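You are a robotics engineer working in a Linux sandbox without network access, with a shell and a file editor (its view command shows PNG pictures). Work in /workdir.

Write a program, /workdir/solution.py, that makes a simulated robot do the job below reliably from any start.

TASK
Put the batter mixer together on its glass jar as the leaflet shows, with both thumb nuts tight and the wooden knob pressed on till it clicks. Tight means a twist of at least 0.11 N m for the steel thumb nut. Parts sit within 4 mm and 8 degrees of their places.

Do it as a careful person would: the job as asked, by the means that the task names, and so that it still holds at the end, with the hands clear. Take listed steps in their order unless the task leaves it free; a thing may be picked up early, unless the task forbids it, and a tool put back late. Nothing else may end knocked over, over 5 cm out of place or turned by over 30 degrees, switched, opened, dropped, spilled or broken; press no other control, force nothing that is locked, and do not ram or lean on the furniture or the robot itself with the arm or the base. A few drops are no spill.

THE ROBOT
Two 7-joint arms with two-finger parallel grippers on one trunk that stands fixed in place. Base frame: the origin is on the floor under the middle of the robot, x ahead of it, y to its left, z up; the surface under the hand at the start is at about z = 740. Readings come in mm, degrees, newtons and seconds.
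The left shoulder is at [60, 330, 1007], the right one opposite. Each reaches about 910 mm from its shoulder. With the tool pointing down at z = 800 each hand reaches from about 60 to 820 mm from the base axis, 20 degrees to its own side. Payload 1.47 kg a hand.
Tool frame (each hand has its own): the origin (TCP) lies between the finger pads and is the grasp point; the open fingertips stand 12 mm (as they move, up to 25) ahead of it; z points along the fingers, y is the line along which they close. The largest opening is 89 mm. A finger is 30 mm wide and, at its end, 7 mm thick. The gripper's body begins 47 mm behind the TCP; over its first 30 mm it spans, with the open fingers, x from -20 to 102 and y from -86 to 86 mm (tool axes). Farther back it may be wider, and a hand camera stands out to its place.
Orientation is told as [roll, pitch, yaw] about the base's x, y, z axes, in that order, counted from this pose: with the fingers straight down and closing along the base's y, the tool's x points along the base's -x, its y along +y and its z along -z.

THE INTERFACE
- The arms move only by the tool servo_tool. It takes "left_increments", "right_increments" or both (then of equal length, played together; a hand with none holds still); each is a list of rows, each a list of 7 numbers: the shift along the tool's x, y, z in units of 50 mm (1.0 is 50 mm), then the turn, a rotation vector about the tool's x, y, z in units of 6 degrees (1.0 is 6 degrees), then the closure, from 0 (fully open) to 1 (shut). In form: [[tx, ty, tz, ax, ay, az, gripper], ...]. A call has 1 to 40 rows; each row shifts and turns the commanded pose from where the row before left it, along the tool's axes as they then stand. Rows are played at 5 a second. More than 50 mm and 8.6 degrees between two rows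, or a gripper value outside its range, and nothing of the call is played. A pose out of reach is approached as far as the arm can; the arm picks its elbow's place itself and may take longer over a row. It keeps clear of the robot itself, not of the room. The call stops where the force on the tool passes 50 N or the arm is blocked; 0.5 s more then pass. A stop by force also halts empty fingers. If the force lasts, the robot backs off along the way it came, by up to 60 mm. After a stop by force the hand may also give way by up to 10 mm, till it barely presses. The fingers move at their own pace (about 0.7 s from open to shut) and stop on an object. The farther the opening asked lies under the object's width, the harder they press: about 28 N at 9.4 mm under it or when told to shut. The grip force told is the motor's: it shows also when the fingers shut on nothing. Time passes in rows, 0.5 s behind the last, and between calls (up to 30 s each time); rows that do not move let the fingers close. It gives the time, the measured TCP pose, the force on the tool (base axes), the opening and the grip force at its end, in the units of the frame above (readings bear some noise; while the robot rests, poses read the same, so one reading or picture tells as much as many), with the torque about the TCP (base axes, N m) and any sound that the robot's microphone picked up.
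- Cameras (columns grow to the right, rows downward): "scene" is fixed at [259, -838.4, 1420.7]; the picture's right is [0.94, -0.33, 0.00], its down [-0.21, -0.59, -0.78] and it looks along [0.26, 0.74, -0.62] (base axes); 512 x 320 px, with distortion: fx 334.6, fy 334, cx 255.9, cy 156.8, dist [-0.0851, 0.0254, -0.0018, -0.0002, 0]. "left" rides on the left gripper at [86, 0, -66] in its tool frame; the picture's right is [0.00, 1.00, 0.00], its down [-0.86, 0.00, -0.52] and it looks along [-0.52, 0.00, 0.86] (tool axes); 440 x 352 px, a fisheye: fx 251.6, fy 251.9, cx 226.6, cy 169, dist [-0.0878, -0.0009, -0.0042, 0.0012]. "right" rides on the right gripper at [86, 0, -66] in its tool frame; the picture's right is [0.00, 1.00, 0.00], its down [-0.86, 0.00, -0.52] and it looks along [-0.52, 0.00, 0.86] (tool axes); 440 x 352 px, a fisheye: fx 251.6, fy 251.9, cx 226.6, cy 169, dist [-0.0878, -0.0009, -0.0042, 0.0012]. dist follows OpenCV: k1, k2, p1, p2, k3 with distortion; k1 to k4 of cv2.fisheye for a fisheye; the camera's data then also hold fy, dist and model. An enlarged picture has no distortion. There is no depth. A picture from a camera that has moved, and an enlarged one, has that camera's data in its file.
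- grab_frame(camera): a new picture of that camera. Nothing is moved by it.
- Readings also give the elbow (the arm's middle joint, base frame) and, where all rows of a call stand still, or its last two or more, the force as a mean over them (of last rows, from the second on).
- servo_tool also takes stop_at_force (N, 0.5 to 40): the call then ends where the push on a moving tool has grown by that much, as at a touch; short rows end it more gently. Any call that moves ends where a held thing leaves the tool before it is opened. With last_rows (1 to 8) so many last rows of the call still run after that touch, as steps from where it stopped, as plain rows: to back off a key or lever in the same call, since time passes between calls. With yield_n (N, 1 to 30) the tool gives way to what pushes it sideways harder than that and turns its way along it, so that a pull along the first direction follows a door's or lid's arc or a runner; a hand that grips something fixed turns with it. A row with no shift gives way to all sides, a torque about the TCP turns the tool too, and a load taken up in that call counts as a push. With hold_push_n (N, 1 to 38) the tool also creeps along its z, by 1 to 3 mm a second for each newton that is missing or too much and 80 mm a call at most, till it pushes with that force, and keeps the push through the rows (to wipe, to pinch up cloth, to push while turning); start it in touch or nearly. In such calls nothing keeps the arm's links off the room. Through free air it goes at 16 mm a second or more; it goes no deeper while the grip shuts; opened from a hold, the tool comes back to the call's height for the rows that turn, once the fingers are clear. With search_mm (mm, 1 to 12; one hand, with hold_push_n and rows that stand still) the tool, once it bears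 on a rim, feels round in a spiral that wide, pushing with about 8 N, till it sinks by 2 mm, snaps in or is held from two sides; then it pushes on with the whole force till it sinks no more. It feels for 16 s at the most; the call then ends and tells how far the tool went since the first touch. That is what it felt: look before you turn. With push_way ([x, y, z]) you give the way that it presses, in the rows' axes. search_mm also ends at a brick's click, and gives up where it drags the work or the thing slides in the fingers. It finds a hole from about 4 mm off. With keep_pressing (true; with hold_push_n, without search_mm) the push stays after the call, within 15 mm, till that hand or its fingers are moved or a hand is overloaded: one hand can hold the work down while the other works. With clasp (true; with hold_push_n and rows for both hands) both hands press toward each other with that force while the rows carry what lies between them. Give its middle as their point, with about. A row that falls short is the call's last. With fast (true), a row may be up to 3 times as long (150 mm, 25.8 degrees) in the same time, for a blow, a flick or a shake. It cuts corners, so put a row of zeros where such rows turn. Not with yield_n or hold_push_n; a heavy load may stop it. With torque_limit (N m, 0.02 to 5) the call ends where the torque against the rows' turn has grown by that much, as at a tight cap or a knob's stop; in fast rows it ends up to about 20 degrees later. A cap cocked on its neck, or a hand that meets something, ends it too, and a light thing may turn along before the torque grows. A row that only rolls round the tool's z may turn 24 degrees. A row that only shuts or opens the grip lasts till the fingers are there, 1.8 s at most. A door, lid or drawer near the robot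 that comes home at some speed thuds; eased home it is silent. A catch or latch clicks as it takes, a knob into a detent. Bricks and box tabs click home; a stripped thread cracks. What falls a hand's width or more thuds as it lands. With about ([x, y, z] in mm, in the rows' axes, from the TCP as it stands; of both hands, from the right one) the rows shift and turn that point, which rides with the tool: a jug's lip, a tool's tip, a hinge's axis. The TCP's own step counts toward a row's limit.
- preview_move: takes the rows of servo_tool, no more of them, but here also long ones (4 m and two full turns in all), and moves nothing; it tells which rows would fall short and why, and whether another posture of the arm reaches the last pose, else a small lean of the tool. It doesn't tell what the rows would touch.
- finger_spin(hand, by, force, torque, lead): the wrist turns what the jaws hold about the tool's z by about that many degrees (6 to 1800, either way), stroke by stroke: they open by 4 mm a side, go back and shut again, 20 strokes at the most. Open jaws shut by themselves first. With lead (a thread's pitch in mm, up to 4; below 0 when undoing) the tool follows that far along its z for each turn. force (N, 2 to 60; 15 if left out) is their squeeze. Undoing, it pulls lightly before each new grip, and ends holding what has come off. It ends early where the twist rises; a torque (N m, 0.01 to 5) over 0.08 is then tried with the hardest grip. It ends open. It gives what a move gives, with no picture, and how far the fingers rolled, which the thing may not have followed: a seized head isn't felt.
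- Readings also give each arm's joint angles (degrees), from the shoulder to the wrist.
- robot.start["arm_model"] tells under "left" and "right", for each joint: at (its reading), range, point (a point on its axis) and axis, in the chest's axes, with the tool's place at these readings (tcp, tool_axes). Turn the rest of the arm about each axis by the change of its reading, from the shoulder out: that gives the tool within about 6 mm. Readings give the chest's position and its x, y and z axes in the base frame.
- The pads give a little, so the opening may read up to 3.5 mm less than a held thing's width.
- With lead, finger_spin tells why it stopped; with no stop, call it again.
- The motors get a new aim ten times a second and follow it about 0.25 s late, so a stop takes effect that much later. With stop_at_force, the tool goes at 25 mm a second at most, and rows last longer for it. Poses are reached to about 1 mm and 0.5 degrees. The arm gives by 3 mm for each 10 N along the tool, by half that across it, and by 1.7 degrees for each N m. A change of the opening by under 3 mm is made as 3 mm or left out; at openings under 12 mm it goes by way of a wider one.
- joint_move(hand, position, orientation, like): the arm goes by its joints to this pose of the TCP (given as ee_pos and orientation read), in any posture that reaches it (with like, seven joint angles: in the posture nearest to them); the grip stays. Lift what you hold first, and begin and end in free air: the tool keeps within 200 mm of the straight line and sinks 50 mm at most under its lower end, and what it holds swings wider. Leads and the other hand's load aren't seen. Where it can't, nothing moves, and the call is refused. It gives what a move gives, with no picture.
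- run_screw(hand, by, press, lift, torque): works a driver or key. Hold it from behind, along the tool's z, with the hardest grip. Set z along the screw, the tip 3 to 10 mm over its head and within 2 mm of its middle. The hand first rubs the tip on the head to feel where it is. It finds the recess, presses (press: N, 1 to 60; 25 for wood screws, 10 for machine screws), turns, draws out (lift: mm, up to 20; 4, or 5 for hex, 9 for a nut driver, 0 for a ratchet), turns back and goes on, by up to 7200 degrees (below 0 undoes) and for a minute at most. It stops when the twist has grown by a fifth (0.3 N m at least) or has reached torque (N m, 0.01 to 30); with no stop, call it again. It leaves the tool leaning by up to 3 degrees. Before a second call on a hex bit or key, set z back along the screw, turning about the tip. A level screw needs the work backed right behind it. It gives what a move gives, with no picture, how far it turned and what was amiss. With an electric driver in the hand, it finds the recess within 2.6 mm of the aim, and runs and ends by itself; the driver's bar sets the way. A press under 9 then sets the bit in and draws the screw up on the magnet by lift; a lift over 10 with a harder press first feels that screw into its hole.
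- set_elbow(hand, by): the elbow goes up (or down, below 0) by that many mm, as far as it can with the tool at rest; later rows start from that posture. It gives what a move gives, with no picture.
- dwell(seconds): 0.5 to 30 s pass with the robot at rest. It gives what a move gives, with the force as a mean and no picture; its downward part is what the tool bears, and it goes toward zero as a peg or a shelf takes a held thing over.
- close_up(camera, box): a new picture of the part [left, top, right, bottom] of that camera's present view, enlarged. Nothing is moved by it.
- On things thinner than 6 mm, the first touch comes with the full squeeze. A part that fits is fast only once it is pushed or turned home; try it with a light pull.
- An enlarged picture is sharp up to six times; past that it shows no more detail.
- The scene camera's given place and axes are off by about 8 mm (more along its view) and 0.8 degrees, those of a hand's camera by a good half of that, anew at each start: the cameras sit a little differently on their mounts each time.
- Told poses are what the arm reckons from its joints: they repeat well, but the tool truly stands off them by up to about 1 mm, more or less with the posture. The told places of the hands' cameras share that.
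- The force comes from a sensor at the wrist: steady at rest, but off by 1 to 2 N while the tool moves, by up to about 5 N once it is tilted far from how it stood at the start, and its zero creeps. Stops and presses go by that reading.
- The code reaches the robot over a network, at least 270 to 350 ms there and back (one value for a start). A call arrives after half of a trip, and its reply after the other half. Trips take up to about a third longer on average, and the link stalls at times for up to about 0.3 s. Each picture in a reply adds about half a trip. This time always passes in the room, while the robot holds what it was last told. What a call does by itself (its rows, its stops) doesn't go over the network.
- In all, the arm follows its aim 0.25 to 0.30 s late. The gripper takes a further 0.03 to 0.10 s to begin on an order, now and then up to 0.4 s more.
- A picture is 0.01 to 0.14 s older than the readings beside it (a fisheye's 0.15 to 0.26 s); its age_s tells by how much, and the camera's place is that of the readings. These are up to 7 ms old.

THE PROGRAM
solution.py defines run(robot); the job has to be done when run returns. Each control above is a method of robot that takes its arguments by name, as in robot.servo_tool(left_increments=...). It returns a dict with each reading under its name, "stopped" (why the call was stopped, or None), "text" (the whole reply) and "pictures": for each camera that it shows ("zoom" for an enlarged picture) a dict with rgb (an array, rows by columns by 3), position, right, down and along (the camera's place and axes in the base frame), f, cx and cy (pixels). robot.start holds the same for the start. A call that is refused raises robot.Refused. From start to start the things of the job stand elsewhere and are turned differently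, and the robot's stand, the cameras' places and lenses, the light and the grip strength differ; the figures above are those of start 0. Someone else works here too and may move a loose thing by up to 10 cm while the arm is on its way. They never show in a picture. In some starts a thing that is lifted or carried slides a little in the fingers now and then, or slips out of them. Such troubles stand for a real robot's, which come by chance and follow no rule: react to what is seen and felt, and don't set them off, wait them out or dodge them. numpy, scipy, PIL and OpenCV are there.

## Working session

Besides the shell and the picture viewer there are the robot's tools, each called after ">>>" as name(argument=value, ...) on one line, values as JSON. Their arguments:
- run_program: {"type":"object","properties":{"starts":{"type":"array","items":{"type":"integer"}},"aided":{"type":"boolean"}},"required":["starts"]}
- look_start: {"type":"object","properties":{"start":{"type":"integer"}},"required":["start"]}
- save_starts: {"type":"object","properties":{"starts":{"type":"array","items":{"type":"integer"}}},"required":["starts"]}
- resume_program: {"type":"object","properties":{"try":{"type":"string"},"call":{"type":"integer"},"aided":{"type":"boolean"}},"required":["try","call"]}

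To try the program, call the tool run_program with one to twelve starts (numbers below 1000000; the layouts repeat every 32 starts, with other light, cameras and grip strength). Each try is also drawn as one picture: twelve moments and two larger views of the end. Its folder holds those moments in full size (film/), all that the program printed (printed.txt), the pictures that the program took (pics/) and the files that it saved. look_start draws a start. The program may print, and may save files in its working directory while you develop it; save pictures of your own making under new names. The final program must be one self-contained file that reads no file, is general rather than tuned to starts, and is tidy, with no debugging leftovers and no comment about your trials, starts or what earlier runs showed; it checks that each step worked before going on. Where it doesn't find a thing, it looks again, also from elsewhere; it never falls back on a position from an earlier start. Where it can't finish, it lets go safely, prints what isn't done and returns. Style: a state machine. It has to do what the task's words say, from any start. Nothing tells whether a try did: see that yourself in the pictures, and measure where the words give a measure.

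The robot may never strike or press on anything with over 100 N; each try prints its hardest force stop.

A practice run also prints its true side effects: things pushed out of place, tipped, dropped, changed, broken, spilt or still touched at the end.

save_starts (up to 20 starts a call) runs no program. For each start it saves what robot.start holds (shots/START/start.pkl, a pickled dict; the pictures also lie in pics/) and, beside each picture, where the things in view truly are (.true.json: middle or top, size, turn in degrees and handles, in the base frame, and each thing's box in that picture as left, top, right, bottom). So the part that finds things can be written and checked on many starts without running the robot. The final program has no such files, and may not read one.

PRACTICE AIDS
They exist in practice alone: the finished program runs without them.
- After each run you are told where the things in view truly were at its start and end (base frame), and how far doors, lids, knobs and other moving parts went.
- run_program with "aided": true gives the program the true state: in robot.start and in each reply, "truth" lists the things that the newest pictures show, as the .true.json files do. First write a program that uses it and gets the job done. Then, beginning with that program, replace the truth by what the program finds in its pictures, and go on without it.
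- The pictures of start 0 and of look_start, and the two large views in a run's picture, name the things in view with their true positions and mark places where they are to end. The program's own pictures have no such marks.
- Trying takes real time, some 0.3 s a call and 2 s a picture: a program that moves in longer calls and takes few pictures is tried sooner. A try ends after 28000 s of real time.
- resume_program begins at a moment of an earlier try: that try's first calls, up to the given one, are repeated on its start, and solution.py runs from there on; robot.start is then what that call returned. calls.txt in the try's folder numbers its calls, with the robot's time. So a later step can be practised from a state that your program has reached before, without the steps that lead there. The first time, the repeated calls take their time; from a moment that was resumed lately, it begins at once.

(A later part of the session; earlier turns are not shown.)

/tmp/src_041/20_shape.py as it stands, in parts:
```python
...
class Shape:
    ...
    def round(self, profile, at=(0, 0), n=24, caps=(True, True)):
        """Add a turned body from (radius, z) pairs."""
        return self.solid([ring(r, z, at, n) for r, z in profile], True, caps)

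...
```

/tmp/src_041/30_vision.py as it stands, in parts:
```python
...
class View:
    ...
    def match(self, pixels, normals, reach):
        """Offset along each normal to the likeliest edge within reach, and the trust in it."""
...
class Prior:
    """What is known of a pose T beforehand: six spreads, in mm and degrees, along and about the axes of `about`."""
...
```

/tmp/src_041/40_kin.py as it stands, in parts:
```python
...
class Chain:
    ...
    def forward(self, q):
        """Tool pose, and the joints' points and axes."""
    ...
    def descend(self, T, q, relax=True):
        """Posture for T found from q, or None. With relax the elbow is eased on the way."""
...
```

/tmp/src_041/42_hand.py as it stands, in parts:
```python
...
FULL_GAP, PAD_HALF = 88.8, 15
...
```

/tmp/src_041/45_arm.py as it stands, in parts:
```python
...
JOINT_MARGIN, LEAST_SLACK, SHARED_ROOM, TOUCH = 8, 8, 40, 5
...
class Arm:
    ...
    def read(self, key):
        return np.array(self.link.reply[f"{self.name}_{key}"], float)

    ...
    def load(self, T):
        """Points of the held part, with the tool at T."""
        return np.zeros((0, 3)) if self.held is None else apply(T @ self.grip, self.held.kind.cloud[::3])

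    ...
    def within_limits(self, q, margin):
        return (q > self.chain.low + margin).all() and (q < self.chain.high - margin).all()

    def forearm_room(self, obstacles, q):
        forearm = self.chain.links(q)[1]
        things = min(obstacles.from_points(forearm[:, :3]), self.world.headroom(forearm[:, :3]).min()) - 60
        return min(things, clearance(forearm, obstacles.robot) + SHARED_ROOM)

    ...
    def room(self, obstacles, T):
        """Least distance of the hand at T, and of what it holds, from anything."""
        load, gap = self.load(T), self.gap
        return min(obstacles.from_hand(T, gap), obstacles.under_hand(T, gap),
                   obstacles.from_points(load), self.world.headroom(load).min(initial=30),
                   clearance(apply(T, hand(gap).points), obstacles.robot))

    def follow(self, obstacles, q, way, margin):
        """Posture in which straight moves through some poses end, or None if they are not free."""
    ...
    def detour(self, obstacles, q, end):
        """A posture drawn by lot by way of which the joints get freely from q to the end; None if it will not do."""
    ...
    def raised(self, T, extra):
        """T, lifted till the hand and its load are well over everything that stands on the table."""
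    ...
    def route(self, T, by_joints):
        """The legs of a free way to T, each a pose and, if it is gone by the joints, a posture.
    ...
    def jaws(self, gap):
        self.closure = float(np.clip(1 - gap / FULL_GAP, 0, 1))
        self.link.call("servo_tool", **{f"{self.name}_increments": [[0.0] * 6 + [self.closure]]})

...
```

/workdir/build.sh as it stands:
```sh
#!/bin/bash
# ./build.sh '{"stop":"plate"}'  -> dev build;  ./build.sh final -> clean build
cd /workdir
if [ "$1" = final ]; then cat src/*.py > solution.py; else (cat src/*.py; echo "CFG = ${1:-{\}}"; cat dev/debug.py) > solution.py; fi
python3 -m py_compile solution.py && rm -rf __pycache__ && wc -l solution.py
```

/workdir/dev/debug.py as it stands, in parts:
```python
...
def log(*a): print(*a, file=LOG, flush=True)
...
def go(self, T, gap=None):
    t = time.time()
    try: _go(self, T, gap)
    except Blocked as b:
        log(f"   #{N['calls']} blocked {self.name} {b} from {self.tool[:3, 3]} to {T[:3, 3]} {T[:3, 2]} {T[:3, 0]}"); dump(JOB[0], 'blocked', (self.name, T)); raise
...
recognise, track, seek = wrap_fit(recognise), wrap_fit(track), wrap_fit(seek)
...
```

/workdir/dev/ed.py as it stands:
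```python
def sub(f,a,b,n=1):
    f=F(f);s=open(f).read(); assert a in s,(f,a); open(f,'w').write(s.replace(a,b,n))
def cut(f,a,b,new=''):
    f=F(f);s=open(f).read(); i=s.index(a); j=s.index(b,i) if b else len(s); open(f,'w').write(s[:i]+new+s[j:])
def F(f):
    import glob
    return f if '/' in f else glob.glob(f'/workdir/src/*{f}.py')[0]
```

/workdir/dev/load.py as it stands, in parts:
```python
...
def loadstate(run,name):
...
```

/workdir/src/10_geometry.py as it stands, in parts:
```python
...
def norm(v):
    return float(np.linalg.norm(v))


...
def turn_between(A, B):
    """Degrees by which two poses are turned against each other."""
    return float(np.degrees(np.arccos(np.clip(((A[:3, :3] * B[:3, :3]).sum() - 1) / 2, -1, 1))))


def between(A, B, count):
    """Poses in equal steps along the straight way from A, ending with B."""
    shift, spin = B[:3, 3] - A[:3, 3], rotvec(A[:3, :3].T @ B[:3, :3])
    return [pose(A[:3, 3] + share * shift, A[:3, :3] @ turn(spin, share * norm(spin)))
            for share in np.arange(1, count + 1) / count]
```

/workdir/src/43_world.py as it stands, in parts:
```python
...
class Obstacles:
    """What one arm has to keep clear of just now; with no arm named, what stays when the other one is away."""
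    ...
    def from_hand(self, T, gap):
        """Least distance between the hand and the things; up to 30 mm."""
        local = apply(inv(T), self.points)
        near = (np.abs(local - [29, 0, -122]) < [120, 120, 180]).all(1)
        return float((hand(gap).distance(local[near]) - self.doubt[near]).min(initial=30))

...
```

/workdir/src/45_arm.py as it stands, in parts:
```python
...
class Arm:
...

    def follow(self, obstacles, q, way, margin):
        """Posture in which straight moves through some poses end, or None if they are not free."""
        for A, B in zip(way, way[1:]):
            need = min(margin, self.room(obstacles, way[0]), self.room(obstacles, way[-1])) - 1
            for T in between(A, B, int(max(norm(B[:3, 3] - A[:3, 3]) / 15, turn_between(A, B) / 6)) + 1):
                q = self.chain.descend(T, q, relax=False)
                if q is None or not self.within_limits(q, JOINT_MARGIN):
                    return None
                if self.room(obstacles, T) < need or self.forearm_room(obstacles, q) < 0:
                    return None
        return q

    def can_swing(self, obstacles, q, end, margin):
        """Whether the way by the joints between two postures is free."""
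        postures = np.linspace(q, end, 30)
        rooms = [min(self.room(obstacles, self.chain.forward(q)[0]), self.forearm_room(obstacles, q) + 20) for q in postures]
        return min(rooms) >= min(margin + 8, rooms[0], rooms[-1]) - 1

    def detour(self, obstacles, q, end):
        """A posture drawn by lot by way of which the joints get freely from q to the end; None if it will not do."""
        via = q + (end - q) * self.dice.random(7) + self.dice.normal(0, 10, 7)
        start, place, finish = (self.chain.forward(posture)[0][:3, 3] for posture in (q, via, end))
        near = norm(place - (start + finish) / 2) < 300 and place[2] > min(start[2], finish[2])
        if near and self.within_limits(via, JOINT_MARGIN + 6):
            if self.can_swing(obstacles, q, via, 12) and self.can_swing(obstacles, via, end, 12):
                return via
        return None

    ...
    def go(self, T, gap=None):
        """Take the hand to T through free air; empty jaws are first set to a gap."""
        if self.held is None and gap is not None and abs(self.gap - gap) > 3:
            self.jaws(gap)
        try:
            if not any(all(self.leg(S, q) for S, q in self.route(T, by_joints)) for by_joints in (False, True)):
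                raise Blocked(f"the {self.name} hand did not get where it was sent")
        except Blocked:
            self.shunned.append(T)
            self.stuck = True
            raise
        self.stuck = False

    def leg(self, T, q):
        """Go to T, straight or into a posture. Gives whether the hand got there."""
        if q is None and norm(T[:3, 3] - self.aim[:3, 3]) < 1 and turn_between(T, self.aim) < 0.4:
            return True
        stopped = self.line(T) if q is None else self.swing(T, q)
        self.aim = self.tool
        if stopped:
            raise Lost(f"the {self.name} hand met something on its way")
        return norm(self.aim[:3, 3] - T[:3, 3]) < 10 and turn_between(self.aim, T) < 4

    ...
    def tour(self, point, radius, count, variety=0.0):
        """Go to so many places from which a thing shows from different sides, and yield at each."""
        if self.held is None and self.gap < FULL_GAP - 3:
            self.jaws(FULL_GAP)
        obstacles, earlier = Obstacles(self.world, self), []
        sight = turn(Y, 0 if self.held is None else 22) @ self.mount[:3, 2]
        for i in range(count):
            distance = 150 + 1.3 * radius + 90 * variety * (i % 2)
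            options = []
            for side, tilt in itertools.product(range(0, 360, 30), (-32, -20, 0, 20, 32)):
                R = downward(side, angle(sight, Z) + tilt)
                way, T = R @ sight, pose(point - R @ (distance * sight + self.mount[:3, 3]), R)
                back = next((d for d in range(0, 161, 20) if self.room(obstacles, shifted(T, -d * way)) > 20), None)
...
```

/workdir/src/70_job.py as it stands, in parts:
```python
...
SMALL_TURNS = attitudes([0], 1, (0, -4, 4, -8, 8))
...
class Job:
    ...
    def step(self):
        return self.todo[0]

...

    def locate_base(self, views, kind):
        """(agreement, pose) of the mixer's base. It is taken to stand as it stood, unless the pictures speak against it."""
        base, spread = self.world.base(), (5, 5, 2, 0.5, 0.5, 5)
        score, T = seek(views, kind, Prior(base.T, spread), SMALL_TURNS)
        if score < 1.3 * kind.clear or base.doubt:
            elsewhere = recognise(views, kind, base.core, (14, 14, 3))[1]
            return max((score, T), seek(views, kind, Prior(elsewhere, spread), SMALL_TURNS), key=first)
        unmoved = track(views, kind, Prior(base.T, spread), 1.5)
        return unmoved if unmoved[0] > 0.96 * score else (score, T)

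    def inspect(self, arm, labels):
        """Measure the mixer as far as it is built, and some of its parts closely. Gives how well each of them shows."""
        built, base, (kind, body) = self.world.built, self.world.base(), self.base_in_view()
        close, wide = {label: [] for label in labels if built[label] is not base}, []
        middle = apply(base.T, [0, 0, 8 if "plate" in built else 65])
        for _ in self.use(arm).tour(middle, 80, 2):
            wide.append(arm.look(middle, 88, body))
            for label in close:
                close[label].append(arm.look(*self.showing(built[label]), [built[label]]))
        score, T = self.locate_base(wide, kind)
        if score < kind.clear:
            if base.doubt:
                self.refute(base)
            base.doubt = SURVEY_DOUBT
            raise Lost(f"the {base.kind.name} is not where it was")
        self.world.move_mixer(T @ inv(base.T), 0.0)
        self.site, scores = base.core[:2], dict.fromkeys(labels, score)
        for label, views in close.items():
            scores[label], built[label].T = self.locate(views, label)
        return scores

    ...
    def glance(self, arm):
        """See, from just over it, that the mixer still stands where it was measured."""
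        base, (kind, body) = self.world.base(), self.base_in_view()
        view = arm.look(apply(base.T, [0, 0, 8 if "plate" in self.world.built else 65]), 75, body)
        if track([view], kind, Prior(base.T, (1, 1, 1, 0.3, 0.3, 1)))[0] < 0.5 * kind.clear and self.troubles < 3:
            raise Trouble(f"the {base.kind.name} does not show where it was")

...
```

```bash
cd /workdir; cat > /tmp/e4.py <<'E'
exec(open('/workdir/dev/ed.py').read())
cut('arm','    def follow(self','    def detour(self','''    def follow(self, obstacles, q, way, margin):
        """Posture in which straight moves through some poses end, or None if they are not free.

        Only over a cramped start or end may the way be as cramped.
        """
        ends = [(S, self.room(obstacles, S)) for S in (way[0], way[-1])]
        for A, B in zip(way, way[1:]):
            for T in between(A, B, int(max(norm(B[:3, 3] - A[:3, 3]) / 15, turn_between(A, B) / 6)) + 1):
                q = self.chain.descend(T, q, relax=False)
                if q is None or not self.within_limits(q, JOINT_MARGIN):
                    return None
                need = min(max(room, norm((T - S)[:2, 3]) / 8 + turn_between(S, T) / 4) for S, room in ends)
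                if self.room(obstacles, T) < min(margin, need) - 1 or self.forearm_room(obstacles, q) < 0:
                    return None
        return q

    def can_swing(self, obstacles, q, end, margin):
        """Whether the way by the joints between two postures is free."""
        postures = np.linspace(q, end, 30)
        rooms = [min(self.room(obstacles, self.chain.forward(q)[0]), self.forearm_room(obstacles, q) + 20) for q in postures]
        return min(rooms) >= max(min(margin + 8, rooms[0], rooms[-1]) - 1, 2)

''')
sub('arm','''        if self.held is None and gap is not None and abs(self.gap - gap) > 3:
            self.jaws(gap)
        try:''','''        if gap is not None:
            self.ready_jaws(gap)
        try:''')
sub('arm','''    def leg(self, T, q):''','''    def ready_jaws(self, gap):
        """Set the jaws to a gap, if they are empty; higher up if there is no room for that here."""
        if self.held is None and abs(self.gap - gap) > 3:
            obstacles = Obstacles(self.world, self)
            if min(obstacles.from_hand(self.tool, between_gap) for between_gap in np.linspace(self.gap, gap, 4)[1:]) < 4:
                self.go(self.raised(self.tool, 0))
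            self.jaws(gap)

    def leg(self, T, q):''')
sub('arm','between_gap) for between_gap in','width) for width in')
sub('arm','''        if self.held is None and self.gap < FULL_GAP - 3:
            self.jaws(FULL_GAP)
        obstacles, earlier''','''        self.ready_jaws(FULL_GAP)
        obstacles, earlier''')
E
python3 /tmp/e4.py; cat > /tmp/r2.py <<'E'
# how do the routes from saved states change?
exec(open('/workdir/dev/load.py').read())
import re
n=0;low=0
for run in sys.argv[1:]:
  for f in sorted(glob.glob(f'/workdir/runs/{run}/state/*_check.pkl')+glob.glob(f'/workdir/runs/{run}/state/*_fit.pkl')+glob.glob(f'/workdir/runs/{run}/state/*_hand_over.pkl'),key=lambda f:int(os.path.basename(f).split('_')[0])):
    job=loadstate(run,os.path.basename(f)[:-4]);a=job.arm;o=Obstacles(job.world,a)
    r0=a.room(o,a.tool);ro=min(o.from_hand(a.tool,g) for g in np.linspace(a.gap,88.8,4)[1:]) if a.held is None else 99
    try: r=len(a.route(a.home,False))
    except Blocked as b: r=str(b)
    if r0<8 or ro<8 or isinstance(r,str): print(run,os.path.basename(f),job.step.label,'room %.1f open %.1f'%(r0,ro),r)
E
OMP_NUM_THREADS=1 python3 /tmp/r2.py 041_start60 041_start61 041_start38 041_start39 041_start42 041_start37
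```

```text
(no output)
```

```bash
cd /workdir; ./build.sh '{"troubles":12,"resume":"/workdir/runs/041_start43/state/139_plan.pkl"}'
```

```text
2525 solution.py
```

>>> resume_program(try="041_start43", call=139)

```text
start 43: the program ran to its end; ended at 2082 s after 605 calls; force stops 0; side effects: none; picture: runs/043_start43/film.png
truly, at the start (base frame, mm): wire beater middle [724.0, -42.0, 767.0], turned 104.0 degrees; wire beater middle [758.0, 240.0, 767.0], turned 87.0 degrees; cream gear plate middle [594.0, 260.0, 775.0], turned 35.0 degrees; small brass gear middle [575.0, 98.0, 758.0], turned 50.0 degrees; small brass gear middle [689.0, 71.0, 758.0], turned -164.0 degrees; large red gear middle [435.0, -355.0, 779.0], turned 104.0 degrees; green bridge middle [620.0, -230.0, 764.0], turned -90.0 degrees; green crank middle [508.0, -254.0, 767.0], turned 76.0 degrees; steel thumb nut middle [670.0, -405.0, 759.0], turned 85.0 degrees; steel thumb nut middle [612.0, -396.0, 759.0], turned 106.0 degrees; wooden crank knob middle [579.0, -298.0, 764.0], turned 14.0 degrees; glass mixer jar middle [615.0, -30.0, 807.0], turned -90.0 degrees; oak parts board middle [595.0, -30.0, 754.0], turned -90.0 degrees
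truly, at the end (base frame, mm): wire beater middle [600.0, -57.0, 823.0], turned 90.0 degrees; wire beater middle [601.0, -4.0, 823.0], turned 90.0 degrees; cream gear plate middle [617.0, -32.0, 879.0], turned -92.0 degrees; small brass gear middle [602.0, -5.0, 874.0], turned 179.0 degrees; small brass gear middle [601.0, -57.0, 874.0], turned -1.0 degrees; large red gear middle [627.0, -32.0, 895.0], turned 179.0 degrees; green bridge middle [627.0, -31.0, 885.0], turned -92.0 degrees; green crank middle [603.0, -32.0, 920.0], turned 179.0 degrees; steel thumb nut middle [628.0, 18.0, 896.0], turned 101.0 degrees; steel thumb nut middle [625.0, -82.0, 896.0], turned 103.0 degrees; wooden crank knob middle [579.0, -31.0, 936.0], turned 97.0 degrees
beater 2: no grasp reaches the beater
beater 2: no grasp reaches the beater
beater 2: the beater was hemmed in and had to be pushed aside
beater 2: in place
plate: in place
brass gear 1: in place
brass gear 2: in place
red gear: in place
bridge: in place
thumb nut 1: in place
thumb nut 2: in place
crank: in place
knob: in place
The mixer is put together.
```

```bash
cd /workdir; grep 'glance\|inspect\|locate_base\|locate ' runs/043_start43/log.txt | cut -c1-150; grep '^==' runs/043_start43/log.txt | tail -1
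```

```text
  fit38 locate_base l jar a=0.60 core [614.99 -29.39 764.87] tilt 0.1 yaw -89.9 d [ 0.54  0.02 -0.09] r [ 0.01 -0.08  0.15]
  fit39 locate_base l jar a=0.60 core [615.   -29.38 764.87] tilt 0.1 yaw -89.9 d [ 0.54  0.02 -0.1 ] r [ 0.01 -0.08  0.15]
  fit45 glance l jar a=0.70 core [614.89 -29.13 764.74] tilt 0.1 yaw -89.9 d [-0.26 -0.1  -0.13] r [-0.11 -0.09  0.04]
  fit47 locate_base l jar a=0.55 core [615.11 -29.32 765.07] tilt 0.0 yaw -90.5 d [-0.07  0.12  0.2 ] r [-0.05 -0.14 -0.57]
  fit48 locate_base l jar a=0.55 core [615.09 -29.35 765.06] tilt 0.1 yaw -90.1 d [-0.03  0.09  0.19] r [-0.07 -0.14 -0.19]
  fit49 locate l beater a=0.51 core [599.1  -56.31 823.7 ] tilt 1.0 yaw -179.8 d [-0.06  1.   -0.36] r [-0.98  0.09  0.31]
  fit51 locate_base l jar a=0.63 core [614.67 -29.33 764.56] tilt 0.1 yaw -90.0 d [-0.02 -0.42 -0.5 ] r [-0.04  0.12  0.14]
  fit52 locate_base l jar a=0.63 core [614.67 -29.33 764.56] tilt 0.1 yaw -90.0 d [-0.02 -0.42 -0.5 ] r [-0.04  0.12  0.13]
  fit53 locate l beater a=0.55 core [597.17  -5.41 823.93] tilt 2.4 yaw 0.0 d [-1.52 -2.04  0.37] r [ 1.95 -1.47 -0.12]
  fit54 locate l beater a=0.47 core [598.71 -56.14 823.91] tilt 1.0 yaw 179.7 d [-0.01  0.78  0.35] r [-1.03 -0.21 -0.68]
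  fit57 glance l jar a=0.60 core [614.61 -28.8  764.65] tilt 0.6 yaw -90.0 d [-0.53 -0.05  0.09] r [-0.39  0.34 -0.01]
  fit59 locate_base l plate a=0.68 core [615.62 -29.83 868.39] tilt 0.0 yaw -89.5 d [-0.3  -0.41  0.04] r [-0.05  0.07  0.16]
  fit60 locate_base l plate a=0.68 core [615.63 -29.83 868.39] tilt 0.0 yaw -89.5 d [-0.29 -0.41  0.04] r [-0.05  0.07  0.17]
  fit62 locate_base l plate a=0.72 core [615.84 -30.09 868.62] tilt 0.1 yaw -89.5 d [0.26 0.21 0.23] r [ 0.09 -0.02 -0.01]
  fit63 locate_base l plate a=0.72 core [615.84 -30.08 868.62] tilt 0.1 yaw -89.5 d [0.26 0.21 0.23] r [ 0.1  -0.02 -0.02]
  fit64 locate l beater a=0.49 core [599.15  -3.82 824.01] tilt 0.1 yaw 0.7 d [ 0.73 -0.46  0.45] r [0.02 0.09 0.5 ]
  fit67 glance l plate a=0.72 core [615.77 -30.12 868.35] tilt 0.2 yaw -89.5 d [ 0.04 -0.07 -0.27] r [0.04 0.13 0.03]
  fit69 locate_base l plate a=0.70 core [615.58 -30.17 868.5 ] tilt 0.0 yaw -89.5 d [ 0.09 -0.26 -0.12] r [-0.02  0.02  0.07]
  fit70 locate_base l plate a=0.70 core [615.58 -30.17 868.5 ] tilt 0.0 yaw -89.5 d [ 0.09 -0.26 -0.12] r [-0.02  0.02  0.07]
  fit71 locate l brass gear a=0.76 core [599.    -3.46 874.4 ] tilt 1.0 yaw -179.8 d [-0.06 -0.49 -0.1 ] r [-0.94 -0.31 -0.45]
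  fit73 locate_base l plate a=0.72 core [615.61 -30.02 868.56] tilt 0.0 yaw -89.5 d [-0.15  0.03  0.06] r [-0.   -0.02  0.01]
  fit74 locate_base l plate a=0.72 core [615.61 -30.02 868.56] tilt 0.0 yaw -89.5 d [-0.15  0.03  0.06] r [-0.   -0.02  0.01]
  fit75 locate l beater a=0.54 core [598.93 -55.68 823.99] tilt 0.1 yaw -179.2 d [-0.57  0.35  0.43] r [-0.01 -0.12  0.85]
  fit78 glance l plate a=0.63 core [615.92 -30.21 868.48] tilt 0.1 yaw -89.2 d [ 0.18  0.31 -0.08] r [-0.11  0.11  0.26]
  fit80 locate_base l plate a=0.69 core [615.55 -30.08 868.66] tilt 0.0 yaw -89.5 d [ 0.06 -0.06  0.1 ] r [-0.05  0.   -0.04]
  fit81 locate_base l plate a=0.69 core [615.55 -30.08 868.66] tilt 0.0 yaw -89.5 d [ 0.06 -0.06  0.1 ] r [-0.05  0.   -0.04]
  fit82 locate l brass gear a=0.76 core [599.27 -56.09 874.97] tilt 0.3 yaw -179.0 d [-0.3   0.36  0.31] r [ 0.29 -0.1   0.42]
  fit84 locate_base r plate a=0.70 core [615.35 -29.74 868.79] tilt 0.1 yaw -89.6 d [-0.34 -0.19  0.13] r [ 0.05 -0.07 -0.1 ]
  fit85 locate_base r plate a=0.70 core [615.35 -29.74 868.79] tilt 0.1 yaw -89.6 d [-0.34 -0.19  0.13] r [ 0.04 -0.07 -0.1 ]
  fit88 glance r plate a=0.63 core [615.02 -29.89 868.92] tilt 0.1 yaw -89.5 d [ 0.15 -0.34  0.13] r [-0.03 -0.02  0.13]
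  fit90 locate_base r plate a=0.72 core [614.47 -29.44 868.76] tilt 0.2 yaw -89.6 d [-0.31 -0.88 -0.03] r [0.07 0.23 0.04]
  fit91 locate_base r plate a=0.72 core [614.47 -29.43 868.77] tilt 0.2 yaw -89.6 d [-0.31 -0.88 -0.02] r [0.07 0.23 0.04]
  fit92 locate r red gear a=0.69 core [623.09 -29.4  878.03] tilt 0.2 yaw 90.4 d [0.04 0.36 0.26] r [-0.18 -0.16 -0.31]
  fit96 locate_base r plate a=0.72 core [614.59 -29.67 868.51] tilt 0.2 yaw -89.6 d [ 0.24  0.12 -0.26] r [ 0.14 -0.17 -0.03]
  fit97 locate_base r plate a=0.72 core [614.59 -29.67 868.51] tilt 0.2 yaw -89.6 d [ 0.24  0.12 -0.26] r [ 0.13 -0.17 -0.03]
  fit100 glance r plate a=0.66 core [614.23 -29.83 868.47] tilt 0.2 yaw -89.6 d [ 0.15 -0.37 -0.04] r [-0.05 -0.12  0.01]
  fit102 locate_base r plate a=0.74 core [614.41 -29.73 868.54] tilt 0.1 yaw -89.6 d [ 0.05 -0.18  0.04] r [-0.27  0.1  -0.05]
  fit103 locate_base r plate a=0.74 core [614.41 -29.72 868.55] tilt 0.1 yaw -89.7 d [ 0.05 -0.18  0.04] r [-0.27  0.1  -0.06]
  fit104 locate r bridge a=0.70 core [623.45 -29.17 885.24] tilt 0.2 yaw 90.2 d [ 0.55 -0.01 -0.3 ] r [ 0.16 -0.01 -0.13]
  fit107 locate_base r bridged plate a=0.72 core [614.36 -29.18 868.77] tilt 0.1 yaw -89.7 d [-0.54 -0.05  0.22] r [-0.06 -0.02 -0.06]
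  fit108 locate_base r bridged plate a=0.72 core [614.36 -29.19 868.77] tilt 0.1 yaw -89.7 d [-0.54 -0.05  0.22] r [-0.06 -0.01 -0.05]
  fit111 glance r bridged plate a=0.59 core [613.68 -29.09 868.24] tilt 0.1 yaw -89.5 d [-0.1  -0.67 -0.53] r [-0.01 -0.14  0.17]
  fit113 locate_base r bridged plate a=0.70 core [614.78 -29.28 868.9 ] tilt 0.3 yaw -90.0 d [0.09 0.43 0.13] r [-0.14 -0.03 -0.25]
  fit114 locate_base r bridged plate a=0.70 core [614.78 -29.28 868.9 ] tilt 0.3 yaw -90.0 d [0.09 0.42 0.13] r [-0.14 -0.03 -0.25]
  fit115 locate r thumb nut a=0.76 core [623.25  20.07 904.62] tilt 0.1 yaw 120.4 d [-0.23  0.87  3.22] r [-0.1  -0.11  0.35]
  fit119 locate_base l bridged plate a=0.69 core [615.27 -29.95 868.57] tilt 0.3 yaw -89.5 d [ 0.67  0.49 -0.32] r [0.01 0.07 0.41]
  fit120 locate_base l bridged plate a=0.69 core [615.27 -29.92 868.56] tilt 0.2 yaw -89.6 d [ 0.65  0.49 -0.33] r [ 0.02 -0.02  0.35]
  fit121 locate l thumb nut a=0.77 core [623.54  20.24 897.63] tilt 0.5 yaw 163.6 d [ 0.53  0.04 -3.44] r [-0.46  0.1  -0.29]
  fit123 locate_base r bridged plate a=0.72 core [615.27 -29.49 868.63] tilt 0.3 yaw -89.7 d [-0.43  0.    0.07] r [-0.11 -0.1  -0.13]
  fit124 locate_base r bridged plate a=0.72 core [615.27 -29.49 868.63] tilt 0.3 yaw -89.7 d [-0.43  0.    0.07] r [-0.11 -0.1  -0.13]
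  fit127 glance r bridged plate a=0.62 core [614.96 -29.12 868.28] tilt 0.3 yaw -89.9 d [-0.37 -0.3  -0.35] r [ 0.07 -0.03 -0.19]
  fit129 locate_base r bridged plate a=0.68 core [615.4  -29.77 868.39] tilt 0.2 yaw -89.4 d [ 0.28  0.13 -0.24] r [0.16 0.09 0.31]
  fit130 locate_base r bridged plate a=0.68 core [615.4  -29.77 868.39] tilt 0.2 yaw -89.4 d [ 0.28  0.13 -0.24] r [0.16 0.09 0.31]
  fit131 locate r thumb nut a=0.79 core [624.49 -79.46 903.8 ] tilt 0.6 yaw 150.3 d [0.56 0.05 2.9 ] r [-0.    0.59 -0.31]
  fit135 locate_base r bridged plate a=0.70 core [614.87 -30.49 868.7 ] tilt 0.2 yaw -91.8 d [ 0.71 -0.53  0.3 ] r [-0.04  0.09 -2.36]
  fit136 locate_base r bridged plate a=0.68 core [614.87 -30.49 868.76] tilt 0.2 yaw -91.4 d [ 0.71 -0.54  0.37] r [ 0.01  0.15 -1.95]
  fit137 locate r thumb nut a=0.77 core [621.94 -80.59 898.04] tilt 0.5 yaw 162.6 d [ 0.84  0.09 -3.22] r [0.19 0.5  1.99]
  fit139 locate_base r bridged plate a=0.71 core [615.11 -30.57 868.55] tilt 0.2 yaw -91.9 d [ 0.07  0.24 -0.21] r [-0.04 -0.14 -0.5 ]
  fit140 locate_base r bridged plate a=0.71 core [615.11 -30.57 868.55] tilt 0.2 yaw -91.8 d [ 0.08  0.24 -0.22] r [-0.01 -0.13 -0.47]
  fit141 locate r red gear a=0.66 core [623.76 -30.42 877.79] tilt 0.2 yaw 88.3 d [0.44 0.42 0.25] r [-0.16 -0.12  0.25]
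  fit144 glance r bridged plate a=0.61 core [614.83 -30.42 868.23] tilt 0.3 yaw -91.9 d [-0.14 -0.28 -0.32] r [-0.08  0.01 -0.03]
  fit146 locate_base r bridged plate a=0.68 core [615.   -30.59 868.26] tilt 0.2 yaw -91.8 d [ 0.02 -0.11 -0.29] r [-0.08 -0.03  0.05]
  fit147 locate_base r bridged plate a=0.68 core [615.   -30.59 868.26] tilt 0.3 yaw -91.8 d [ 0.02 -0.11 -0.29] r [-0.08 -0.04  0.04]
  fit148 locate r crank a=0.76 core [600.66 -29.95 915.2 ] tilt 2.3 yaw 178.3 d [-0.05  0.12 -0.06] r [-0.22  2.28 -0.04]
  fit151 locate_base l bridged plate a=0.68 core [615.3  -31.17 868.21] tilt 0.4 yaw -91.7 d [ 0.58  0.32 -0.05] r [-0.11  0.01  0.15]
  fit152 locate_base l bridged plate a=0.68 core [615.3  -31.16 868.21] tilt 0.4 yaw -91.7 d [ 0.56  0.32 -0.05] r [-0.11 -0.01  0.14]
  fit153 locate l crank a=0.76 core [601.2  -30.52 914.84] tilt 2.1 yaw 178.3 d [-0.19  0.09 -0.37] r [-0.24  2.1  -0.12]
  fit156 glance l bridged plate a=0.64 core [615.13 -31.59 868.14] tilt 0.2 yaw -91.7 d [ 0.43 -0.16 -0.07] r [ 0.17 -0.09 -0.01]
  fit158 locate_base l bridged plate a=0.75 core [615.33 -30.91 868.8 ] tilt 0.2 yaw -91.6 d [-0.25  0.02  0.59] r [0.12 0.04 0.12]
  fit159 locate_base l bridged plate a=0.75 core [615.32 -30.9  868.79] tilt 0.2 yaw -91.5 d [-0.26  0.01  0.58] r [0.17 0.05 0.18]
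  fit160 locate l knob a=0.70 core [577.12 -29.55 940.15] tilt 2.7 yaw 73.9 d [ 0.22  0.28 -4.15] r [-2.58 -0.65  0.63]
  fit161 locate_base l bridged plate a=0.67 core [617.31 -31.32 868.64] tilt 0.4 yaw -91.7 d [ 0.36  1.99 -0.14] r [-0.17  0.05 -0.17]
  fit162 locate_base l bridged plate a=0.33 core [616.45 -30.64 868.48] tilt 1.2 yaw -91.2 d [-0.3   1.12 -0.3 ] r [ 1.03 -0.85  0.33]
  fit163 locate l knob a=0.76 core [579.13 -30.9  939.11] tilt 2.6 yaw 75.0 d [-0.75  0.3  -5.03] r [-2.5  -0.81  1.27]
== #742 t=2072 real=2859 end: finish
```

```bash
cd /workdir; cat > /tmp/e5.py <<'E'
exec(open('/workdir/dev/ed.py').read())
cut('job','    def locate_base(self','    def inspect(self','''    def locate_base(self, views, kind):
        """(agreement, pose) of the mixer's base. The jar counts as unmoved unless the pictures speak against it."""
        base, spread = self.world.base(), (5, 5, 2, 0.5, 0.5, 5)
        score, T = seek(views, kind, Prior(base.T, spread), SMALL_TURNS)
        if score < 1.3 * kind.clear or base.doubt:
            elsewhere = recognise(views, kind, base.core, (14, 14, 3))[1]
            return max((score, T), seek(views, kind, Prior(elsewhere, spread), SMALL_TURNS), key=first)
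        if kind.name == "jar":
            unmoved = track(views, kind, Prior(base.T, spread), 1.5)
            return unmoved if unmoved[0] > 0.96 * score else (score, T)
        return score, T

''')
sub('job','< 0.5 * kind.clear and self.troubles','< 0.7 * kind.clear and self.troubles')
E
python3 /tmp/e5.py; cat > /tmp/sl.py <<'E'
import glob,re
for f in sorted(glob.glob('runs/0[234]*/log.txt')):
    L=open(f).read().split('\n');tp=None;states=[]
    for i,l in enumerate(L):
        m=re.match(r'== #(\d+) t=(\d+) real=\d+ (.*): (\w+)',l)
        if m:
            if m[4]=='pick': states=[]
            states.append((m[4],int(m[1]),int(m[2])))
        if l.startswith('!!') and ('slipped' in l or 'does not sit in the jaws' in l):
            nx=next((re.match(r'== #(\d+) t=(\d+)',x) for x in L[i:] if x.startswith('==')),None)
            if not nx: continue
            print(f[5:16].ljust(12),l[3:].replace("'",'').replace(' slipped out of the fingers',' OUT')[:90].ljust(90),[(s,int(nx[1])-c,int(nx[2])-t) for s,c,t in states][:4])
E
python3 /tmp/sl.py
```

```text
030_start3/   [fit, check_grip] the plate does not sit in the jaws as it should                         [('pick', 20, 45), ('fit', 10, 20)]
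030_start4/   [pick, line, line, call] the brass gear OUT                                               [('pick', 12, 35)]
033_start16   [survey, use, go, go, <genexpr>, <genexpr>, leg, line, line, call] the beater OUT         [('pick', 114, 289), ('hand_over', 104, 262), ('survey', 99, 247), ('calibrate', 65, 183)]
033_start23   [survey, use, go, go, <genexpr>, <genexpr>, leg, line, line, call] the beater OUT         [('pick', 154, 381), ('hand_over', 144, 355), ('survey', 137, 332), ('calibrate', 104, 272)]
034_start20   [pick, line, line, call] the brass gear OUT                                               [('pick', 9, 20)]
034_start23   [fit, inspect, tour, go, go, <genexpr>, <genexpr>, leg, line, line, call] the bridge OUT  [('pick', 15, 38), ('fit', 2, 5)]
035_start19   [pick, line, line, call] the thumb nut OUT                                                [('pick', 9, 24)]
039_start24   [pick, check_grip] the beater does not sit in the jaws as it should                       [('pick', 12, 31)]
039_start24   [park, lay_down, go, go, <genexpr>, <genexpr>, leg, line, line, call] the beater OUT      [('pick', 33, 93), ('choose', 21, 62), ('park', 21, 62), ('choose', 16, 45)]
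039_start24   [fit, check_grip] the plate does not sit in the jaws as it should                         [('pick', 24, 48), ('fit', 10, 17)]
039_start24   [fit, check_grip] the plate does not sit in the jaws as it should                         [('pick', 64, 120), ('fit', 54, 98), ('choose', 10, 13), ('fit', 10, 13)]
039_start28   [hand_over, go, go, <genexpr>, <genexpr>, leg, line, line, call] the beater OUT           [('pick', 11, 30), ('hand_over', 1, 4)]
039_start28   [pick, line, line, call] the plate OUT                                                    [('pick', 11, 30)]
039_start28   [fit, inspect, tour, go, go, <genexpr>, <genexpr>, leg, line, line, call] the red gear OU [('pick', 14, 35), ('fit', 1, 4)]
039_start3/   [hand_over, go, go, <genexpr>, <genexpr>, leg, line, line, call] the beater OUT           [('pick', 94, 235), ('hand_over', 82, 204), ('survey', 74, 183), ('choose', 41, 121)]
039_start4/   [pick, line, line, call] the brass gear OUT                                               [('pick', 9, 25)]
039_start4/   [pick, line, line, call] the brass gear OUT                                               [('pick', 9, 23)]
039_start4/   [pick, line, line, call] the brass gear OUT                                               [('pick', 10, 31)]
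039_start4/   [fit, inspect, tour, go, go, <genexpr>, <genexpr>, leg, line, line, call] the bridge OUT  [('pick', 12, 22), ('fit', 2, 5)]
041_start37   [survey, use, go, go, <genexpr>, <genexpr>, leg, line, line, call] the plate OUT          [('pick', 78, 169), ('fit', 68, 147), ('survey', 59, 135), ('choose', 28, 78)]
041_start38   [pick, line, line, call] the plate OUT                                                    [('pick', 9, 24)]
041_start42   [hand_over, go, go, <genexpr>, <genexpr>, leg, line, line, call] the beater OUT           [('pick', 11, 30), ('hand_over', 1, 4)]
041_start42   [pick, line, line, call] the brass gear OUT                                               [('pick', 11, 30)]
041_start42   [park, lay_down, put_down, go, go, <genexpr>, <genexpr>, leg, line, line, call] the knob  [('pick', 15, 47), ('park', 1, 4)]
041_start43   [pick, check_grip] the beater does not sit in the jaws as it should                       [('pick', 10, 23)]
041_start43   [survey, use, go, go, <genexpr>, <genexpr>, leg, line, line, call] the brass gear OUT     [('pick', 19, 58), ('fit', 7, 19), ('survey', 1, 9)]
041_start44   [park, lay_down, put_down, go, go, <genexpr>, <genexpr>, leg, line, line, call] the brass [('pick', 13, 46), ('park', 1, 4)]
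041_start44   [fit, go, go, <genexpr>, <genexpr>, leg, line, line, call] the bridge OUT                 [('pick', 15, 32), ('fit', 5, 12)]
041_start61   [hand_over, go, go, <genexpr>, <genexpr>, leg, line, line, call] the beater OUT           [('pick', 14, 40), ('hand_over', 1, 5)]
```

```bash
cd /workdir; cat > /tmp/sl2.py <<'E'
import glob,re
import numpy as np
for f in sorted(glob.glob('runs/0[34]*/log.txt')):
    L=open(f).read().split('\n');p0=None;jar=None
    for i,l in enumerate(L):
        m=re.search(r"stop_at_force': 6\} pos \[(.*?)\]",l)
        if m: p0=np.array(m[1].split(),float)
        m=re.search(r" jar a=0.[4-9].*core \[(.*?)\]",l)
        if m: jar=np.array(m[1].split(),float)
        if l.startswith('!!') and 'slipped' in l:
            m=next((m for x in L[i-1:i-4:-1] for m in [re.search(r"pos \[(.*?)\].*stop=(.{0,60})",x)] if m),None)
            if m and p0 is not None:
                p=np.array(m[1].split(),float);print(f[5:16].ljust(12),l.split('] the ')[-1][:10].ljust(10),'moved',np.round(p-p0),'jar dist',jar is not None and round(np.linalg.norm((p-jar)[:2])),m[2][:40])
            else: print(f[5:16],l.split('] the ')[-1][:10],'no stop line')
E
python3 /tmp/sl2.py; grep -h -B3 'slipped' runs/041_start61/log.txt runs/041_start44/log.txt | cut -c1-260
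```

```text
030_start4/  brass gear moved [ 0. -0. 40.] jar dist 117 stopped in row 6 (left hand): the held t
033_start16  beater sli moved [-174.   71.  293.] jar dist False stopped in row 17 (left hand): the held 
033_start23  beater sli moved [-253.  398.  329.] jar dist 497 stopped in row 22 (left hand): the held 
034_start20  brass gear moved [ 0. -1. 44.] jar dist 206 stopped in row 6 (right hand): the held 
034_start23  bridge sli moved [ -1.  -1. 194.] jar dist 200 stopped in row 7 (left hand): the held t
035_start19  thumb nut  moved [ 0. -0. 45.] jar dist 400 stopped in row 7 (right hand): the held 
039_start24  beater sli moved [-202. -405.  175.] jar dist 262 stopped in row 7 (left hand): the held t
039_start28  beater sli moved [-50. -39.  65.] jar dist 214 stopped in row 4 (left hand): the held t
039_start28  plate slip moved [ 0.  0. 40.] jar dist 308 stopped in row 6 (left hand): the held t
039_start28  red gear s moved [-49. 147. 142.] jar dist 203 stopped in row 8 (right hand): the held 
039_start3/  beater sli moved [-192.  195.  197.] jar dist False stopped in row 8 (left hand): the held t
039_start4/  brass gear moved [-0. -0. 44.] jar dist 195 stopped in row 7 (right hand): the held 
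039_start4/  brass gear moved [ 0. -0. 45.] jar dist 198 stopped in row 7 (right hand): the held 
039_start4/  brass gear moved [ 0.  0. 39.] jar dist 114 stopped in row 6 (left hand): the held t
039_start4/  bridge sli moved [ -1.  -1. 183.] jar dist 202 stopped in row 6 (right hand): the held 
041_start37  plate slip moved [-34. 107. 293.] jar dist 344 stopped in row 20 (left hand): the held 
041_start38  plate slip moved [ 1.  0. 46.] jar dist 316 stopped in row 7 (left hand): the held t
041_start42  beater sli moved [ -2. -15.  60.] jar dist 178 stopped in row 5 (left hand): the held t
041_start42  brass gear moved [ 0.  0. 37.] jar dist 218 stopped in row 5 (right hand): the held 
041_start42  knob slipp moved [-16.  15. 194.] jar dist 185 stopped in row 7 (left hand): the held t
041_start43  brass gear moved [ -68. -515.  313.] jar dist 503 stopped in row 24 (right hand): the held
041_start44  brass gear moved [  0.  -1. 206.] jar dist 145 stopped in row 7 (right hand): the held 
041_start44  bridge sli moved [  80. -155.  258.] jar dist 25 stopped in row 5 (left hand): the held t
041_start61  beater sli moved [-225.   61.   96.] jar dist False stopped in row 11 (left hand): the held 
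  fit23 held l beater a=0.35 core [666.93 266.97 803.77] d [-0.03  0.05 -0.02] r [ 0.01 -0.23 -0.64]
== #93 t=277 real=525 beater 1: hand_over
   #94 servo_tool left {} pos [431.  343.4 888.3] F [0.6 1.1 0.1] M [-0.13  0.08 -0.06] gap 0.0 stop=stopped in row 11 (left hand): the held thing left the tool; the commanded pose is now the measured one []
!!  ['hand_over', 'go', 'go', '<genexpr>', '<genexpr>', 'leg', 'line', 'line', 'call'] the beater slipped out of the fingers
--
  fit91 held r brass gear a=0.75 core [484.45  81.43 803.34] d [-0.05 -0.02  0.11] r [-0.03  0.56  0.17]
== #594 t=1677 real=2326 brass gear 1: park
   #595 servo_tool right {} pos [484.4  81.4 985.2] F [-0.3 -1.1  0.5] M [ 0.14 -0.01  0.02] gap 0.0 stop=stopped in row 7 (right hand): the held thing left the tool; the commanded pose is now the measured one ['heard: thud']
!!  ['park', 'lay_down', 'put_down', 'go', 'go', '<genexpr>', '<genexpr>', 'leg', 'line', 'line', 'call'] the brass gear slipped out of the fingers
--
== #1005 t=2618 real=3407 bridge: fit
  fit162 inspect l plate a=0.71 core [615.71  18.61 868.06] tilt 0.1 yaw -85.3 d [-0.74 -0.36  0.3 ] r [-0.1  -0.    0.11]
   #1010 servo_tool left {} pos [ 618.8   43.6 1038.5] F [ 0.  -0.7  1. ] M [ 0.13 -0.06 -0.01] gap 0.0 stop=stopped in row 5 (left hand): the held thing left the tool; the commanded pose is now the measured one ['heard: thud']
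!!  ['fit', 'go', 'go', '<genexpr>', '<genexpr>', 'leg', 'line', 'line', 'call'] the bridge slipped out of the fingers
```

```bash
cd /workdir; ./build.sh '{"troubles":16}'; cp -r src /tmp/src_044
```

```text
2527 solution.py
```

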